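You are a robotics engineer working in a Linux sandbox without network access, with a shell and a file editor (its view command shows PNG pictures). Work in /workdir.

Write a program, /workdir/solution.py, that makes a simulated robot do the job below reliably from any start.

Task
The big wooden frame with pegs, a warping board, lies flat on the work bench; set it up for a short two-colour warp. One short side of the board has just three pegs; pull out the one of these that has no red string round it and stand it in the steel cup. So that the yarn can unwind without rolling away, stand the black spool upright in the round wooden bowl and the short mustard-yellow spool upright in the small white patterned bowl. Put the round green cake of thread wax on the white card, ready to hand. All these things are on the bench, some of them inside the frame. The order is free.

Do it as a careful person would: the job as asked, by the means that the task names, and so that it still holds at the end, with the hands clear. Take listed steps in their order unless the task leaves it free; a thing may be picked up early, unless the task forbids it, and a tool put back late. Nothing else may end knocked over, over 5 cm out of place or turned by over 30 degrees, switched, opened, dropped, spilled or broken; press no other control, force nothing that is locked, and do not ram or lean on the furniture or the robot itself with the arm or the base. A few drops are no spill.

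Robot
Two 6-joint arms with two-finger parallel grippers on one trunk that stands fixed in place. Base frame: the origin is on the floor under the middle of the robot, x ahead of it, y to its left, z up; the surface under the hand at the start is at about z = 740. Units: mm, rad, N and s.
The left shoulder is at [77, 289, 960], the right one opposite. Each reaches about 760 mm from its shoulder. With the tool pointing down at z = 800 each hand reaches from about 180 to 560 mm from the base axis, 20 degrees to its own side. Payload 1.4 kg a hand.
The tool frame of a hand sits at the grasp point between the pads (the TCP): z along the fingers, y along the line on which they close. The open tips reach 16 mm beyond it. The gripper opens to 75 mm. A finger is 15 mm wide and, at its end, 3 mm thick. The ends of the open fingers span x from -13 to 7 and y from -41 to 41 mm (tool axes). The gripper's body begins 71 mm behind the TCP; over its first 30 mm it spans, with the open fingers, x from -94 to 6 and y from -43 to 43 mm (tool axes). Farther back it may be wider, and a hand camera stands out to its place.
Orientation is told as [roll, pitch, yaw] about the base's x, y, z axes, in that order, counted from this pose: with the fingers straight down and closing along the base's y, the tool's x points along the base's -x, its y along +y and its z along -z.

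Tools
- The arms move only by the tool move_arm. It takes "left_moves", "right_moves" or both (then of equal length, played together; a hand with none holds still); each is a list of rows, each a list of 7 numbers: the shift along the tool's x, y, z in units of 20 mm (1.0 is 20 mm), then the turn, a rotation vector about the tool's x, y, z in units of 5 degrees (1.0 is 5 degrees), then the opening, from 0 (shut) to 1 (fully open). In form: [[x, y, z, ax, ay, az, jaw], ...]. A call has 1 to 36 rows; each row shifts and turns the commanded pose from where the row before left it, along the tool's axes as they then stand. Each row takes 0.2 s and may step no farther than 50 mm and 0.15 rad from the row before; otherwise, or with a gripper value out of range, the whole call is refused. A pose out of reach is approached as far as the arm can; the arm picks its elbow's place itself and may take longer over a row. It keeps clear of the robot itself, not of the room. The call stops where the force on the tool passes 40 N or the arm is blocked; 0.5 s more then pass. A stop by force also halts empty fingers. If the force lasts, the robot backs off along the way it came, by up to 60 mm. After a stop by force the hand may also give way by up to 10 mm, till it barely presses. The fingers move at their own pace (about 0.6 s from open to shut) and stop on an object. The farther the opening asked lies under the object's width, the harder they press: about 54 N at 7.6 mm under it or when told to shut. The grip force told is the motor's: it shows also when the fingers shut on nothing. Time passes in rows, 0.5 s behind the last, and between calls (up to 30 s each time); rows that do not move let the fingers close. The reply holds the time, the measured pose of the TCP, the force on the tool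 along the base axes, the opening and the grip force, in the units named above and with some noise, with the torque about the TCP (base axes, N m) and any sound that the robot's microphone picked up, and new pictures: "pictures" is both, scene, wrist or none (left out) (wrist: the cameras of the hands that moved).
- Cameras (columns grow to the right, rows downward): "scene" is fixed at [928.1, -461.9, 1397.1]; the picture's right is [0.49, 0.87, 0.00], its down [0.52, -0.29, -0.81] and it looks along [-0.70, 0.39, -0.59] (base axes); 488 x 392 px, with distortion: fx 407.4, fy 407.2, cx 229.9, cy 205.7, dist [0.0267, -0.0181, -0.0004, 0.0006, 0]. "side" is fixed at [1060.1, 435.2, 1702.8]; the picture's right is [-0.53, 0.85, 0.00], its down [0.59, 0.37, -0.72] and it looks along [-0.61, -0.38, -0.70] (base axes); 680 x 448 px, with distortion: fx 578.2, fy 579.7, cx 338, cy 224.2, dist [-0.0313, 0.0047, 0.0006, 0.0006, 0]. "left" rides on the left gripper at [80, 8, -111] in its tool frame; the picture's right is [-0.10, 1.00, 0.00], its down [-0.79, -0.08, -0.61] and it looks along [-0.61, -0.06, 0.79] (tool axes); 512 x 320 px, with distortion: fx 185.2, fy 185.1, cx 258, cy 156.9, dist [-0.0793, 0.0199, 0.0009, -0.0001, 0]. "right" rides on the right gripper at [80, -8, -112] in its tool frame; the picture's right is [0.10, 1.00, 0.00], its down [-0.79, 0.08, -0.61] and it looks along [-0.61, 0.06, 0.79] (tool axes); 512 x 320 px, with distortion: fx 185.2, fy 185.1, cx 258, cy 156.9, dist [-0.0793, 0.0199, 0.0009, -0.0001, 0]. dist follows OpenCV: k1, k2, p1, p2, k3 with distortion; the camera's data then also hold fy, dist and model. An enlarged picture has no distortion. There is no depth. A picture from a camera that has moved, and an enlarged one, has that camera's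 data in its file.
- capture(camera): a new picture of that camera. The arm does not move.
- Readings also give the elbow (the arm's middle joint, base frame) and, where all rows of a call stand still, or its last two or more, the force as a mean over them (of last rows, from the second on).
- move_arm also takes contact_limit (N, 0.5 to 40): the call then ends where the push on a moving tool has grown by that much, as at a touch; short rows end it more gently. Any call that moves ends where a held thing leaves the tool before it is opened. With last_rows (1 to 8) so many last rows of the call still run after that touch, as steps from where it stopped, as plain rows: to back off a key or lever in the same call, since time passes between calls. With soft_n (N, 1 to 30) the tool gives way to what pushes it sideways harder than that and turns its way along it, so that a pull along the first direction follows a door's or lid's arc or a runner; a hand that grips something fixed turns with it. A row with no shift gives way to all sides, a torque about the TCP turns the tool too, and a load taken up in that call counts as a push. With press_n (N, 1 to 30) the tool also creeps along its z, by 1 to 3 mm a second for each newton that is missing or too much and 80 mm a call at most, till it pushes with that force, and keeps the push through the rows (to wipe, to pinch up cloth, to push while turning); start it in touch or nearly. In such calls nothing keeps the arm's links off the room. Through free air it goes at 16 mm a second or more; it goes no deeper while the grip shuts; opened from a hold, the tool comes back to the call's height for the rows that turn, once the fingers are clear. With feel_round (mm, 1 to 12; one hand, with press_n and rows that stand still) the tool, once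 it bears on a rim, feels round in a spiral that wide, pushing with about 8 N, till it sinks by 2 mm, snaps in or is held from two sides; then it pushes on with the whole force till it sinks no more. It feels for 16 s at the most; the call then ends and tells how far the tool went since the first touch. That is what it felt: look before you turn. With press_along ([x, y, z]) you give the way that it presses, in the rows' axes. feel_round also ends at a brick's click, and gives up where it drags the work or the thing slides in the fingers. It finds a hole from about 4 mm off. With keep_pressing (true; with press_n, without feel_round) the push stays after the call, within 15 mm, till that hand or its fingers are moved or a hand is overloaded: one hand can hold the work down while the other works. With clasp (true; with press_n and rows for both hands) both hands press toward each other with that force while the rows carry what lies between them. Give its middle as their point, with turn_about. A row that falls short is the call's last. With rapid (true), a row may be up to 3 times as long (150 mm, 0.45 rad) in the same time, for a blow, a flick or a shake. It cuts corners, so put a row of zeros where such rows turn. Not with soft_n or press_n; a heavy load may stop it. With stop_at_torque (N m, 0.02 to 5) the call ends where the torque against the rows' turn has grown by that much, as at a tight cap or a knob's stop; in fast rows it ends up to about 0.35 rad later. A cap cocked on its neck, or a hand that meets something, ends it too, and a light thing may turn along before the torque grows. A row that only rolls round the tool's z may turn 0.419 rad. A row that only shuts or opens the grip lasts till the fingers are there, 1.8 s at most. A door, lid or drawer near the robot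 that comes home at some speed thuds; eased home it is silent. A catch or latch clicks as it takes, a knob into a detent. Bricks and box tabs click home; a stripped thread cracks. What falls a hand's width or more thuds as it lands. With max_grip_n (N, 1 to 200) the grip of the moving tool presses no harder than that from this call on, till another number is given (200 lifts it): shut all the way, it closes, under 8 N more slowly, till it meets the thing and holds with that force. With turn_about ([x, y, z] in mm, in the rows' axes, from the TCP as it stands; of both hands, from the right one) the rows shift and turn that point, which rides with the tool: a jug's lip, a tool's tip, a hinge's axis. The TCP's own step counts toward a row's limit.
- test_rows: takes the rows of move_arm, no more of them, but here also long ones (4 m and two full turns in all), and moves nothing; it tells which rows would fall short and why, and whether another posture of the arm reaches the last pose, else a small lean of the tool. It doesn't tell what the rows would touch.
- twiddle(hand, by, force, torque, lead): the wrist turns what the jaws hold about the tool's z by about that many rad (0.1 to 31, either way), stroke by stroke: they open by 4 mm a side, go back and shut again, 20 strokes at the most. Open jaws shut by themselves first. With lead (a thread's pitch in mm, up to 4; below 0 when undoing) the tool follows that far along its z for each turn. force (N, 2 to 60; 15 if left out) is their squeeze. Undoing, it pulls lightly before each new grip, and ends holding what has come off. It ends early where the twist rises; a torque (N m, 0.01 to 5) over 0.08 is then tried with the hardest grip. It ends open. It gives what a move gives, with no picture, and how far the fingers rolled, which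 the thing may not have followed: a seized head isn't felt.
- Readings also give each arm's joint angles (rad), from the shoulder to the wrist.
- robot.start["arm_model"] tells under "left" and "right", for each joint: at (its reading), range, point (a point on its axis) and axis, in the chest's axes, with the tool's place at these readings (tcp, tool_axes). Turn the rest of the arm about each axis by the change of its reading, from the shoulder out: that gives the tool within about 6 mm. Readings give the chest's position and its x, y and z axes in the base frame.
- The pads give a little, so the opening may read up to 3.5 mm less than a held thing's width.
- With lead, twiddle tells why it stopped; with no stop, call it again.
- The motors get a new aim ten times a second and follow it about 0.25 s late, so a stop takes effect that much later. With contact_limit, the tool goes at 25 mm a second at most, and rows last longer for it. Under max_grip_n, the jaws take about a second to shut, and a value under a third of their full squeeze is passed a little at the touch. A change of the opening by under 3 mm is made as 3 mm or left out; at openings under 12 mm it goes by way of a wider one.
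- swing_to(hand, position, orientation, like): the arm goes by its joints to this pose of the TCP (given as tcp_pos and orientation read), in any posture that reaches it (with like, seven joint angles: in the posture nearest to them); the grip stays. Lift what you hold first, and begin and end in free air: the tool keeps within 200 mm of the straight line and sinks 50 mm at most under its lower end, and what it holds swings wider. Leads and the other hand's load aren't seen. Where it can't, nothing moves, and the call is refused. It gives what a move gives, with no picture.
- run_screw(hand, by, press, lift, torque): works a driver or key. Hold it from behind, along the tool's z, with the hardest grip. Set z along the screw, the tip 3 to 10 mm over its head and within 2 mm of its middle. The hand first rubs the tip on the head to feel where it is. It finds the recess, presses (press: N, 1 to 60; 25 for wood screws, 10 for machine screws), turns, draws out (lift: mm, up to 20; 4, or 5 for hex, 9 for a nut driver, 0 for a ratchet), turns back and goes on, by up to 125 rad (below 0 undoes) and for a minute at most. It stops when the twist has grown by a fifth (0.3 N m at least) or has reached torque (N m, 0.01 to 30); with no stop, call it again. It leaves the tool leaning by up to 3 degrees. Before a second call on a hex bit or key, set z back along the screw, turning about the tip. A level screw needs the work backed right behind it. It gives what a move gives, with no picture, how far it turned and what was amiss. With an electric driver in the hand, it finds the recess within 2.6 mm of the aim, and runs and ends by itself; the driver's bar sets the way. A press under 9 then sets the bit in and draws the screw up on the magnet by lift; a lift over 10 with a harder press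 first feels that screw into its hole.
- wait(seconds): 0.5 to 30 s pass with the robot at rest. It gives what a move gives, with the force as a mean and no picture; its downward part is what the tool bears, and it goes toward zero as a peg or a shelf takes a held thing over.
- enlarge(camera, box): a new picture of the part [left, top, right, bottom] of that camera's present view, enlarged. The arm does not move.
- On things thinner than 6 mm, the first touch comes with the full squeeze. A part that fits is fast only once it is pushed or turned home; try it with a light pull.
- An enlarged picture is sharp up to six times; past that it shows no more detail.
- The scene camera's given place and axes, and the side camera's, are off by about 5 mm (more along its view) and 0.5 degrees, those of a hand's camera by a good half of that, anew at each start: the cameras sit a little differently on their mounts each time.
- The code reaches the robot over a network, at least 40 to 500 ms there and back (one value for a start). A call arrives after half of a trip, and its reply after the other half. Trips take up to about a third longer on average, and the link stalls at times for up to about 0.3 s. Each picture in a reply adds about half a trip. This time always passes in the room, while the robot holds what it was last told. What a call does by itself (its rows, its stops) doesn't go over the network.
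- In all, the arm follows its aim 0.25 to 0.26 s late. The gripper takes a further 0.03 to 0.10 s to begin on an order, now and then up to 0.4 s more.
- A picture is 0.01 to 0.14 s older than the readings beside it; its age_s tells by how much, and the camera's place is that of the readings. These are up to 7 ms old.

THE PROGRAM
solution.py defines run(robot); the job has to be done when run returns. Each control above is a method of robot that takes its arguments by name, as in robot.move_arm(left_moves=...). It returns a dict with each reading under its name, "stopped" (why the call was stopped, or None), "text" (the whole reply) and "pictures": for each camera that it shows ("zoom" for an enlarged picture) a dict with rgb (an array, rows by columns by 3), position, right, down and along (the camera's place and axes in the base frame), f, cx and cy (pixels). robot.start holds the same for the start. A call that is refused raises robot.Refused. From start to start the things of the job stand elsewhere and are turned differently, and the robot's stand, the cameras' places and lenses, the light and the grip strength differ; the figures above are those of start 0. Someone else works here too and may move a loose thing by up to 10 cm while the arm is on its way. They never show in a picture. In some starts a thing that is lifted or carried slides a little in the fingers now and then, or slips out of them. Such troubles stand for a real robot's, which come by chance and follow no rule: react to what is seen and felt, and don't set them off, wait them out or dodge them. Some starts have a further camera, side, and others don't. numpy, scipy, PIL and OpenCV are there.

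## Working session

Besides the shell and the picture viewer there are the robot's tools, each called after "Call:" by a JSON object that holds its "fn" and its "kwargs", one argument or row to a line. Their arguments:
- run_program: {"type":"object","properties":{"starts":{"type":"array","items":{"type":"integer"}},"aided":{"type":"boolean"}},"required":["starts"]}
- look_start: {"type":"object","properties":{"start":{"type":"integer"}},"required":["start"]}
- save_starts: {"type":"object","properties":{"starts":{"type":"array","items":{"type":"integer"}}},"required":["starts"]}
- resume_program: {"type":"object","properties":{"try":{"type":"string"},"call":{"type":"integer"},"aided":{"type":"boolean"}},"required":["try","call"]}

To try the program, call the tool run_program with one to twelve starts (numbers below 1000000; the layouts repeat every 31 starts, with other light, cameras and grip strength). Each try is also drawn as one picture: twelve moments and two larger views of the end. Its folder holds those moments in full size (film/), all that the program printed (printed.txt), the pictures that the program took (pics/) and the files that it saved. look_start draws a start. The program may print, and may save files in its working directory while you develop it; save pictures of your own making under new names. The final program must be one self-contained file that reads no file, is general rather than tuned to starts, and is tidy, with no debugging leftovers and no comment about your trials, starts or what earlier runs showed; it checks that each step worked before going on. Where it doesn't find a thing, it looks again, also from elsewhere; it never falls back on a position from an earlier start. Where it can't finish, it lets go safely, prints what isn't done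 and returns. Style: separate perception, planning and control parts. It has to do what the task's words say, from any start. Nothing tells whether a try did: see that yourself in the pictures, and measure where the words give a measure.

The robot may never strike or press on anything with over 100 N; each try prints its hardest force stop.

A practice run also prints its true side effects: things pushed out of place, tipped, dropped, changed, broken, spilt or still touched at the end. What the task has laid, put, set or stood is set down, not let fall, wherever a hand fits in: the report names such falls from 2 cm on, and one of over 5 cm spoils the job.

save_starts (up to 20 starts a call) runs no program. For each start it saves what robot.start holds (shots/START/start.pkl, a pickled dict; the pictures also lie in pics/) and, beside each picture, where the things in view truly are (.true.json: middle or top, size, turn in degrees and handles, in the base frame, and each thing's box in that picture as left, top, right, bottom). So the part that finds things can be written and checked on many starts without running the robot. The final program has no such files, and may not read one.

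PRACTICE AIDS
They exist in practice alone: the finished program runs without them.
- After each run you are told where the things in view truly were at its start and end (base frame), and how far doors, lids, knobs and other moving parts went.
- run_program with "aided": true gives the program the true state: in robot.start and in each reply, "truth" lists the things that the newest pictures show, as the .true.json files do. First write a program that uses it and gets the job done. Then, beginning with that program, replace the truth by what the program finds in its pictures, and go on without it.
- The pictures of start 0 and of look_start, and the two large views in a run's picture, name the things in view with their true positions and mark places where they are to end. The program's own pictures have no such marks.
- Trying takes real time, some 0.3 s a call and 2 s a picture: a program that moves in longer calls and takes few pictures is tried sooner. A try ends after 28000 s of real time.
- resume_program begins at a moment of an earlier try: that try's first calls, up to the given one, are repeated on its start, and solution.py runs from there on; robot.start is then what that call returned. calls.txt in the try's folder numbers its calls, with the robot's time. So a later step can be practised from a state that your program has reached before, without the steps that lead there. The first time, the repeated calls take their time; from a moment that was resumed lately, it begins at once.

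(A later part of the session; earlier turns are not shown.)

```bash
cd /workdir; cat parts/4_plan.py parts/5_control.py
```

```text
# ======================================================================================
# Planning
# ======================================================================================

# pad: the point of the tool that takes the thing; height: where on the thing's axis it does so;
# release: the opening that lets it go; leans: how it may lean when it is set down.
Grip = namedtuple("Grip", "pad height force release leans")
GRIPS = {
    "wax": Grip((1, 0, 11.5), 10, 22, 60, (0, 0.1, 0.2)),
    "peg": Grip((-3, 0, 2), 142, 60, 60, (0, 0.1)),
    "black spool": Grip((-3, 0, 2), 76, 40, 72, (0,)),
    "mustard spool": Grip((-3, 0, 3), 50, 40, 61, (0,)),
}
PARKING = {"left": (250, 400, 985), "right": (250, -410, 985)}
CRUISE_Z = BENCH_Z + 130

# The hand comes by way of far and near to the final pose, and then goes to away.
Stance = namedtuple("Stance", "cost far near final away")


def hold_for(name, tilt):
    """The pose of a thing in the tool's axes if it is taken with the tool tilted that far from its axis."""
    grip = GRIPS[name]
    return frame(origin=grip.pad) @ inverse(frame(tool_axes(0, -tilt, 0), grip.height * UP))


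def shortfall(values, wanted):
    return (np.maximum(wanted - values, 0) / wanted) ** 2


class Planner:
    """Chooses arms, grasps and ways that are in reach and clear of everything known."""

    def __init__(self, world):
        self.world = world

    def gaps(self, hand, poses, spheres, ignore=None):
        """For each of the tool's poses, the smallest gap between the spheres it carries and any solid."""
        spheres = placed(poses, spheres)
        centres = spheres[..., :3]
        distances = [solid.distance(centres) for solid in self.world.solids()
                     if solid not in (hand.load, ignore) and solid.name != "card"]
        distances.append(box_distance(np.maximum(TRUNK[0] - centres, centres - TRUNK[1])))
        return (np.min(distances, axis=0) - spheres[..., 3]).min(-1)

    @staticmethod
    def heights(poses, spheres):
        """For each of the tool's poses, how far the spheres it carries are above the bench."""
        return (to_world(poses, spheres[:, :3])[..., 2] - spheres[:, 3]).min(-1) - BENCH_Z

    @staticmethod
    def margins(hand, poses):
        return hand.linkage.margin(hand.error.reading_for(poses))

    def _best_stance(self, hand, stances, thing, opening):
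        """The cheapest of the stances, rated by reach and by room; None if none of them will do."""
        corners = np.array([stance[1:] for stance in stances])
        margins = self.margins(hand, corners).min(1)
        fingers = finger_spheres(opening)
        usable = np.flatnonzero((margins > 0.06) & (self.heights(corners[:, 2], fingers) > -2))
        if not len(usable):
            return None
        poses = np.array([sampled(way, 4) for way in corners[usable]])
        body_gaps = np.minimum(self.gaps(hand, poses, HAND_SPHERES), self.heights(poses, HAND_SPHERES)).min(1)
        finger_gaps = self.gaps(hand, poses, fingers, thing).min(1)
        twist = np.abs(hand.linkage.posture(corners[usable, 2]).angles[:, 4:]).sum(1)
        costs = (np.array([stances[i].cost for i in usable]) + 0.15 * twist + 2 * shortfall(margins[usable], 0.4)
                 + 4 * shortfall(body_gaps, 22) + 3 * shortfall(finger_gaps, 12))
        costs[np.minimum(body_gaps, finger_gaps) < 0] = np.inf
        best = np.argmin(costs)
        return stances[usable[best]]._replace(cost=costs[best]) if np.isfinite(costs[best]) else None

    @staticmethod
    def _turns(pose, hold, like):
        """The tool's poses that have the thing at this pose, turned about its axis; with a price for each."""
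        finals = twisted(pose @ inverse(hold), np.outer(np.radians(np.arange(0, 360, 7.5)), [*pose[:3, 2], 0, 0, 0]),
                         pose[:3, 3])
        return [(0 if like is None else 3 * length(twist_between(like, final)[:3]), final)
                for final in finals if final[2, 2] < -0.3]

    def pick_stance(self, hand, thing, hold, like=None):
        """How to come at a thing so that it is held in this way; near to the pose like, if given."""
        lift = (HOLE_DEPTH + 25) * thing.axis if thing.freedom is IN_HOLE else 40 * UP
        stances = []
        for price, final in self._turns(thing.pose, hold, like):
            near = shifted(final, -42 * final[:3, 2])
            for extra, back in ((0, -final[:3, 2]), (0.3, UP)):
                far = shifted(near, 45 * back)
                far[2, 3] = max(far[2, 3], CRUISE_Z + 15)
                stances.append(Stance(price + extra, far, near, final, shifted(final, lift)))
        return self._best_stance(hand, stances, thing, FULL_OPENING) if stances else None

    def place_stance(self, hand, thing, hold, goal, like=None):
        """How to set down a thing that is held in this way on the middle of the goal's floor."""
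        grip, stances = GRIPS[thing.name], []
        rim = max(goal.foot[2] + goal.shape.height - goal.floor[2] + 16, 35)
        for (price, upright), lean in itertools.product(self._turns(frame(origin=goal.floor), hold, like), grip.leans):
            final = twisted(upright, lean * np.append(-upright[:3, 1], thing.shape.radius * UP), goal.floor)
            near = shifted(final, rim * UP)
            far = shifted(near, -50 * unit(np.cross(final[:3, 1], UP)))
            far[2, 3] = max(far[2, 3], CRUISE_Z)
            stances.append(Stance(price + 4 * lean, far, near, final, shifted(final, 25 * UP - 55 * final[:3, 2])))
        return self._best_stance(hand, stances, thing, grip.release) if stances else None

    def grasp(self, thing, goal):
        """The hand and the hold with which the thing is best taken and set down; None if there are none."""
        options = []
        for hand, tilt in itertools.product(self.world.hands.values(), np.radians(np.arange(5, 61, 5))):
            hold = hold_for(thing.name, tilt)
            pick = self.pick_stance(hand, thing, hold)
            place = pick and self.place_stance(hand, thing, hold, goal)
            if place:
                options.append((pick.cost + place.cost + abs(tilt - 0.4), hand, hold))
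        return min(options, key=lambda option: option[0])[1:] if options else None

    def route(self, hand, goal):
        """Poses by way of which the hand gets to the goal with its load; None if there is no clear way."""
        start = hand.pose
        spheres = [HAND_SPHERES, finger_spheres(hand.opening)]
        if hand.load:
            spheres.append(placed(hand.hold, hand.load.spheres()))
        spheres = np.vstack(spheres)
        sideways = unit(np.cross(UP, goal[:3, 3] - start[:3, 3]))
        ways = [between(start, goal, [0, 0.33, 0.67, 1])]
        for shares, rise, swerve in itertools.product(((0, 1), (0, 0.7), (0.3, 1), (0.3, 0.7)),
                                                      (0, 35, 70, 120, 170), (0, -70, 70)):
            way = between(start, goal, [0, *shares, 1])
            way[1:3, 2, 3] = max(start[2, 3], goal[2, 3]) + rise
            way[1:3, :3, 3] += np.outer(np.mod(shares, 1) > 0, swerve * sideways)
            ways.append(way)
        poses = np.array([sampled(way, 12) for way in ways])
        margins, heights = self.margins(hand, poses), self.heights(poses, spheres)
        gaps = np.minimum(self.gaps(hand, poses, spheres), heights)
        strain = 20 * shortfall(gaps, 35) + 10 * shortfall(margins, 0.2) + shortfall(heights, 60 if hand.load else 130)
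        costs = dot(length(np.diff(poses[..., :3, 3], axis=1)), 1 + strain[:, 1:])
        clear = (gaps.min(1) > min(4, gaps[0, 0] - 1)) & (margins.min(1) > min(0, margins[0, 0] - 0.01))
        return ways[np.argmin(np.where(clear, costs, np.inf))][1:] if clear.any() else None

    def viewpoint(self, hand, target, heading):
        """A pose from which the hand's camera sees the target, looking about along the heading; or None."""
        poses, costs = [], []
        for turn, tilt, distance in grid(np.linspace(-0.9, 0.9, 13), np.radians([10, 20, 30, 40]), [260, 320, 380]):
            axes = tool_axes(0, -tilt, heading + turn)
            poses.append(frame(axes, target - axes @ (hand.mount[:3, 3] + distance * unit(np.array([-0.3, 0, 1])))))
            costs.append(abs(turn) + abs(tilt - 0.5) + distance / 400)
        poses = np.array(poses)
        gaps = self.gaps(hand, poses, np.vstack([HAND_SPHERES, finger_spheres(FULL_OPENING)]))
        fit = (self.margins(hand, poses) > 0.2) & (gaps > 40) & (poses[:, 2, 3] > CRUISE_Z + 30)
        return poses[np.argmin(np.where(fit, costs, np.inf))] if fit.any() else None


# ======================================================================================
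# Control
# ======================================================================================

class Setback(Exception):
    """A step did not go as planned; it calls for a new look and a new plan."""


class Arm:
    """Drives one arm so that its hand gets to true poses, despite soft joints and wrong readings."""

    def __init__(self, robot, world, side):
        self.robot, self.world, self.hand = robot, world, world.hands[side]
        self.command, self.jaw = self.hand.reading, 1.0

    def _send(self, commands, **options):
        """Plays one row for each of the commanded poses."""
        for first in range(0, len(commands), 36):
            rows = []
            for command in commands[first:first + 36]:
                turn, shift = twist_between(np.eye(4), inverse(self.command) @ command).reshape(2, 3)
                rows.append([*(shift / 20).tolist(), *(np.degrees(turn) / 5).tolist(), self.jaw])
                self.command = command
            reply = self.robot.move_arm(**{self.hand.side + "_moves": rows}, pictures="none", **options)
            for hand in self.world.hands.values():
                hand.read(reply)
            if reply["stopped"] or "out of reach" in reply["text"] or "would meet" in reply["text"]:
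                self.command = self.hand.reading
                raise Setback(reply["stopped"] or "a pose was out of reach")

    def _glide(self, commands, speed):
        """Moves the commanded pose through these poses, easing in and out, at up to speed mm a row."""
        corners = [self.command, *commands]
        twists = np.array([twist_between(a, b) for a, b in zip(corners, corners[1:])])
        marks = np.cumsum([0, *(1e-6 + np.maximum(length(twists[:, 3:]) / speed, length(twists[:, :3]) / 0.11))])
        count = int(np.ceil(1.5 * marks[-1]))
        times = np.arange(1, count + 1) / count
        places = np.interp(marks[-1] * times ** 2 * (3 - 2 * times), marks, np.arange(len(corners)))
        legs = np.minimum(places.astype(int), len(commands) - 1)
        self._send([between(corners[leg], corners[leg + 1], [place - leg])[0] for leg, place in zip(legs, places)])

    def travel(self, way):
        self._glide([self.hand.error.reading_for(pose) for pose in way], 28 if self.hand.load else 40)

    def step(self, pose, speed=12):
        """A short move that carries the joints' present lag along."""
        missing = twist_between(self.hand.reading, self.hand.error.reading_for(pose))
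        self._glide([twisted(self.command, missing)], speed)

    def settle(self, pose, within=1.5, speed=12):
        """Moves to the pose and nudges the command till friction has given way."""
        for _ in range(4):
            self.step(pose, speed)
            off = twist_between(self.hand.pose, pose)
            if length(off[3:]) < within and length(off[:3]) < 0.01 * within:
                break
            if length(twist_between(self.hand.reading, self.command)[3:]) > 18:
                break

    def lower_to_touch(self, depth):
        """Goes straight down in small steps till the hand stays behind; tells whether it did."""
        top, sunk = self.hand.pose[2, 3], 0.0
        while sunk < depth:
            sunk += 2
            self._send([shifted(self.command, -2 * UP)])
            if sunk - (top - self.hand.pose[2, 3]) > 2.5:
                return True
        return False

    def open(self, opening):
        self.jaw = float(opening / FULL_OPENING)
        self._send([self.command] * 2)

    def close(self, force):
        self.jaw = 0.0
        self._send([self.command] * 3, max_grip_n=force)


STEPS = (("wax", "card"), ("peg", "cup"), ("black spool", "wooden bowl"), ("mustard spool", "white bowl"))


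class Job:
    """Carries out the steps, looking before and after every move that matters."""

    def __init__(self, robot):
        self.robot = robot
        self.world = World(robot.start)
        self.planner = Planner(self.world)
        self.arms = {side: Arm(robot, self.world, side) for side in SIDES}

    def capture(self, camera):
        return self.robot.capture(camera=camera)["pictures"][camera]

    def look(self, *cameras):
        return self.world.update([self.world.view(camera, self.capture(camera)) for camera in cameras])

    def look_around(self, *arms):
        return self.look(*(arm.hand.side for arm in arms), *self.world.cameras)

    def close_up(self, view, point, radius):
        """An enlarged picture of the point's surroundings, or None if they are not in sight."""
        pixel, inside = view.project(point)
        half = max(radius * view.scale(point), view.size[1] / 12)
        if not inside:
            return None
        box = np.clip([pixel - half, pixel + half], 0, view.size).astype(int).ravel().tolist()
        picture = self.robot.enlarge(camera=view.camera, box=box)["pictures"]["zoom"]
        return self.world.view(view.camera, picture, enlarged=True)

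    def go(self, arm, pose):
        way = self.planner.route(arm.hand, pose)
        if way is None:
            raise Setback("no clear way")
        arm.travel(way)

    def park(self, arm):
        place = PARKING[arm.hand.side]
        if length(arm.hand.pose[:3, 3] - place) > 40:
            self.go(arm, frame(tool_axes(0, 0, 0), place))

    def tell_pegs_apart(self):
        row = to_world(self.world.board.pose, PEG_HOLES.mean(0))
        arm = self.arms["right"]
        self.go(arm, self.planner.viewpoint(arm.hand, row, 0.9))
        views = self.look_around(arm)
        print("pegs sure", self.world.find_pegs(views))
        close_ups = [[self.close_up(view, peg.foot + (HOLE_DEPTH + 33) * peg.axis, 45) for view in views]
                     for peg in self.world.pegs]
        self.world.find_idle_peg([[view for view in views if view] for views in close_ups])

    def pick(self, arm, name, hold):
        hand, like = arm.hand, None
        arm.open(FULL_OPENING)
        stance = self.planner.pick_stance(hand, self.world.things[name], hold)
        self.go(arm, stance.far)
        for stage in ("near", "final", None):
            self.look_around(arm) if stage == "near" else self.look(hand.side)
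            thing = self.world.things.get(name)
            last, stance = stance, thing and self.planner.pick_stance(hand, thing, hold, stance.final)
            if not stance or length(twist_between(last.final, stance.final)[3:]) > 8:
                arm.step(last.far)
                raise Setback(f"the {name} is not where it was")
            if stage:
                arm.settle(getattr(stance, stage), 1.5 if stage == "final" else 4)
        if length(hand.pose[:3, 3] - stance.final[:3, 3]) > 2.5:
            arm.settle(stance.final)
        hold = inverse(hand.pose) @ thing.pose
        arm.close(GRIPS[name].force)
        if abs(hand.opening - 2 * thing.shape.radius + 2) > 6:
            arm.open(FULL_OPENING)
            arm.step(stance.far)
            raise Setback(f"the fingers missed the {name}")
        hand.load, hand.hold = thing, shifted(hold, [0, -to_world(hold, GRIPS[name].height * UP)[1], 0])
        arm.settle(shifted(hand.pose, stance.away[:3, 3] - stance.final[:3, 3]), 5, 7)
        self.watch_load(arm, self.look(hand.side))

    def watch_load(self, arm, views):
        hand = arm.hand
        if hand.opening < 2 * hand.load.shape.radius - 8:
            name = hand.load.name
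            hand.load = None
            del self.world.things[name]
            raise Setback(f"the {name} slipped out")
        close_ups = [self.close_up(view, hand.load.middle, 0.6 * hand.load.shape.height + 35)
                     for view in views if not view.hand]
        self.world.fit_load(hand, [view for view in views if view.hand] + [view for view in close_ups if view])

    def place(self, arm, goal_name):
        hand, thing = arm.hand, arm.hand.load
        stance = self.planner.place_stance(hand, thing, hand.hold, self.world.things[goal_name])
        self.go(arm, stance.far)
        for stage in ("near", "low", "touch"):
            self.watch_load(arm, self.look_around(arm) if stage != "touch" else self.look(hand.side))
            goal = self.world.things[goal_name]
            stance = self.planner.place_stance(hand, thing, hand.hold, goal, stance.final)
            if stage == "near":
                arm.settle(stance.near, 3)
            elif stage == "low":
                arm.settle(shifted(stance.final, 14 * UP), 2)
        arm.step(shifted(stance.final, 4 * UP), 5)
        print("touch", arm.lower_to_touch(10), thing.foot - goal.foot)
        arm.open(release_opening(thing.name))
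        hand.load = None
        thing.pose = frame(origin=thing.foot * FLAT + (goal.foot[2] + (goal.shape.floor or 0)) * UP)
        arm.step(stance.away)
        self.look_around(arm)

    def transfer(self, name, goal_name):
        thing, goal = self.world.things[name], self.world.things[goal_name]
        hand, hold = self.planner.grasp(thing, goal)
        for other in self.arms.values():
            if other.hand is not hand:
                self.park(other)
        arm = self.arms[hand.side]
        self.pick(arm, name, hold)
        self.place(arm, goal_name)

    def run(self):
        self.world.survey(self.robot.start["pictures"])
        self.tell_pegs_apart()
        if "peg" not in self.world.things:
            self.world.things["peg"] = Body("peg", self.world.pegs.pop(0).pose)
        for name, goal in STEPS:
            for _ in range(3):
                try:
                    self.transfer(name, goal)
                    break
                except Setback as setback:
                    print("setback:", setback)
                    self.look_around(*self.arms.values())
        for arm in self.arms.values():
            self.park(arm)


def run(robot):
    Job(robot).run()
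```

```bash
cd /workdir; cat dev/hooks.py dev/traces.py dev/lg.py; cat dev/exp_pull.py; ls runs dev
```

```text
# ---------------------------------------------------------------- development hooks (not in the final program)
import pickle as _pickle, time as _time, traceback as _tb
np.set_printoptions(precision=1, suppress=True, linewidth=220)
_NM = {'idle peg': 'peg', 'steel cup': 'cup', 'patterned bowl': 'white bowl', 'wax cake': 'wax', 'warp card': 'card'}
_TRUTH, _STATE = {}, {'call': 0, 't': 0}


def _take_truth(reply):
    for t in reply.get('truth', []) or []:
        if 'centre' in t and 'size' in t:
            n = t['name']
            if n == 'yarn spool':
                n = 'black spool' if max(t['size']) > 95 else 'mustard spool'
            _TRUTH[_NM.get(n, n)] = dict(t, call=_STATE['call'])


class Recorder:
    def __init__(self, robot):
        self._robot, self.start, self.Refused, self.log = robot, robot.start, robot.Refused, [('start', {}, robot.start)]
        _take_truth(robot.start)

    def __getattr__(self, name):
        def call(**kw):
            reply = getattr(self._robot, name)(**kw)
            _STATE['call'] += 1
            _STATE['t'] = reply.get('time_s', _STATE['t'])
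            self.log.append((name, kw, reply))
            _take_truth(reply)
            if reply.get('stopped'):
                note('STOPPED', reply['stopped'])
            return reply
        return call


def note(*a):
    if not _STATE.get('quiet'):
        print('[%d %.0fs]' % (_STATE['call'], _STATE['t']), *a)


def _desc(p):
    return '%s h%d t%d' % (p[:3, 3].round(1), np.degrees(np.arctan2(-p[0, 1], p[1, 1])), np.degrees(angle_from_up(-p[:3, 2])))


def _errors(world):
    out = []
    for n, b in world.things.items():
        t = _TRUTH.get(n)
        if t and _STATE['call'] - t['call'] < 8:
            out.append('%s %s' % (n[:5], b.middle - t['centre']) + (' tilt %d/%d' % (np.degrees(angle_from_up(b.axis)), t.get('tilt', 0)) if t.get('tilt', 0) > 2 or b.axis[2] < .999 else ''))
    return ' '.join(out)


def _wrap(cls, name, after=None, before=None):
    old = getattr(cls, name)

    def new(self, *a, **k):
        if before:
            before(self, *a, **k)
        t0 = _time.process_time()
        r = old(self, *a, **k)
        if after:
            after(self, r, _time.process_time() - t0, *a, **k)
        return r
    setattr(cls, name, new)


exec(open('/workdir/dev/traces.py').read())
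_plain_run = run


def load_log(name):
    import glob
    from PIL import Image
    folder = '/workdir/runs/' + name
    log = _pickle.load(open(folder + '/log.pkl', 'rb'))
    files = {}
    for f in sorted(glob.glob(folder + '/pics/*.png')):
        files.setdefault(f.rsplit('_', 1)[1][:-4], []).append(f)
    for _, _, reply in log:
        for camera, picture in reply.get('pictures', {}).items():
            picture['rgb'] = np.array(Image.open(files[camera].pop(0)).convert('RGB'))
    return log


class Replay:
    """Plays a recorded try up to a call, then hands over to the live robot (if any)."""
    def __init__(self, name, upto=None, live=None):
        self.log, self.live, self.at = load_log(name), live, 0
        self.upto = upto or len(self.log) - 1
        self.start, self.replay = self.log[0][2], live is None
        self.Refused = live.Refused if live else type('Refused', (Exception,), {})

    def __getattr__(self, name):
        def call(**kw):
            if self.at >= self.upto:
                if not self.live:
                    raise SystemExit('replay over')
                return getattr(self.live, name)(**kw)
            self.at += 1
            n, k, reply = self.log[self.at]
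            if n != name or k.get('camera') != kw.get('camera'):
                raise SystemExit('replay differs at %d: %s %s, recorded %s %s' % (self.at, name, kw.get('camera'), n, k.get('camera')))
            _STATE['quiet'] = bool(self.live) and self.at < self.upto
            return reply
        return call


RESUME = None


def run(robot):
    if RESUME and getattr(robot, 'replay', False) is not True:
        _STATE['quiet'] = True
        robot = Replay(*RESUME, live=robot)
    rec = Recorder(robot)
    try:
        _plain_run(rec)
    except SystemExit as e:
        print(e)
    except Exception:
        print(_tb.format_exc())
    finally:
        if getattr(robot, 'replay', False) is not True and not RESUME:
            strip = lambda r: dict(r, pictures={c: {k: v for k, v in p.items() if k != 'rgb'} for c, p in r.get('pictures', {}).items()})
            _pickle.dump([(n, k, strip(r)) for n, k, r in rec.log], open('log.pkl', 'wb'))
def _after_update(w, r, dt, views):
    note('look', [v.camera for v in views], 'used', [v.camera for v in r], 'cpu %.1f' % dt, 'missing', [n for n in LOOSE_THINGS if n not in w.things], _errors(w))
_wrap(World, 'update', _after_update)
_wrap(World, 'fit_load', lambda w, r, dt, hand, views: note('load support %.2f' % r, 'hold', hand.hold[:3, 3], 'tilt %.1f' % np.degrees(angle_from_up(hand.load.axis)), 'open', hand.opening, _errors(w).split(hand.load.name[:5])[-1][:30]))
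_wrap(Arm, 'settle', lambda a, r, dt, pose, *x, **k: note('settle', _desc(pose), 'off', twist_between(pose, a.hand.pose)[3:], np.degrees(twist_between(pose, a.hand.pose)[:3]), 'lag', twist_between(a.command, a.hand.reading)[3:]))
_wrap(Arm, 'travel', lambda a, r, dt, way: note('travel', a.hand.side, _desc(way[-1]), 'off', twist_between(way[-1], a.hand.pose)[3:]))
_wrap(Arm, 'close', lambda a, r, dt, *x: note('closed', a.hand.opening))
_wrap(Job, 'transfer', before=lambda j, *a: note('==== transfer', a))
import pickle,sys,glob,numpy as np
np.set_printoptions(precision=1,suppress=True,linewidth=220)
def getlog(n): return pickle.load(open(glob.glob(f'/workdir/runs/{int(n):03d}_*/log.pkl')[0],'rb'))
if __name__=='__main__':
    L=getlog(sys.argv[1]); a,b=int(sys.argv[2]),int(sys.argv[3]); names=sys.argv[4:] 
    for i in range(a,min(b+1,len(L))):
        n,kw,r=L[i]
        if n in('move_arm','wait','twiddle'):
            for h in ('left','right'):
              if h+'_moves' in kw or n!='move_arm':
                rows=np.array(kw.get(h+'_moves',[[0]*7]))
                print(i,r['time_s'],h[0],len(rows),'d',rows[:,:3].sum(0)*20,'pos',r[h+'_tcp_pos'],np.degrees(r[h+'_orientation']),'F',r[h+'_force'],'M',r[h+'_moment'],'w',r[h+'_width'],r[h+'_finger_force'],r['stopped'] or '',{k:v for k,v in r.items() if 'sound' in k or 'hear' in k} or '',{k:v for k,v in kw.items() if 'moves' not in k and k!='pictures'} or '')
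        else: print(i,n,kw,len(r.keys()))
        for t in r.get('truth',[]) or []:
            if any(x in t['name'] for x in names) and 'centre' in t: print('        ',t['name'],t['centre'],t.get('yaw'),t.get('tilt'))

STEPS = (("peg", "cup"),)
VAR = dict(angle=0.2, lead=14, share=0.8)
def _pull(self, arm):
    hand, peg = arm.hand, arm.hand.load
    start, axis, pivot = hand.pose, peg.axis, peg.middle
    _, points, axes = hand.linkage.posture(hand.reading)
    J = np.vstack([axes.T, np.cross(axes, hand.reading[:3, 3] - points).T])
    give = J @ (np.array([1, 1, 1, 2, 8, 8]) * (axis @ J[3:])); give /= give[3:] @ axis; give[3:] -= axis
    print('give', np.degrees(give[:3]) * 10, give[3:] * 10)
    for stroke in range(24):
        risen = (hand.pose[:3, 3] - start[:3, 3]) @ axis
        if risen > 35: break
        aim = twisted(start, np.r_[(-1) ** stroke * VAR['angle'] * axis, (risen + VAR['lead']) * axis], pivot)
        arm._glide([twisted(hand.error.reading_for(aim), give * VAR['lead'] * VAR['share'])], 8)
        r = self.robot.log[-1][2]; t = _TRUTH['peg']
        print(stroke, twist_between(aim, hand.pose)[3:], np.degrees(twist_between(aim, hand.pose)[:2]), r[hand.side + '_force'][2], r[hand.side + '_moment'], t['centre'], t['tilt'])
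    raise SystemExit()
_settle = Arm.settle
def _s(arm, *a, **k):
    if arm.hand.load: _pull(JOB[0], arm)
    return _settle(arm, *a, **k)
Arm.settle = _s
JOB = []
_wrap(Job, 'run', before=lambda j: JOB.append(j))
Job.tell_pegs_apart = lambda j: None
dev:
armfit.py
board.npy
board.py
build.sh
calib.py
col.py
colstat.py
conv.py
core.py
data.py
devsol.py
exp_id.py
exp_pull.py
hooks.py
kin.py
lg.py
ortho.py
ov.py
poses.pkl
prog.py
sheet.py
t_err.py
t_fric.py
t_fric2.py
t_k.py
t_link.py
t_one.py
t_plan.py
t_survey.py
t_two.py
tools.py
traces.py

runs:
003_start0
004_start24
005_start0
006_start0
007_start0
007_start115
007_start40
007_start77
008_start0
008_start24
008_start3
009_start24
```

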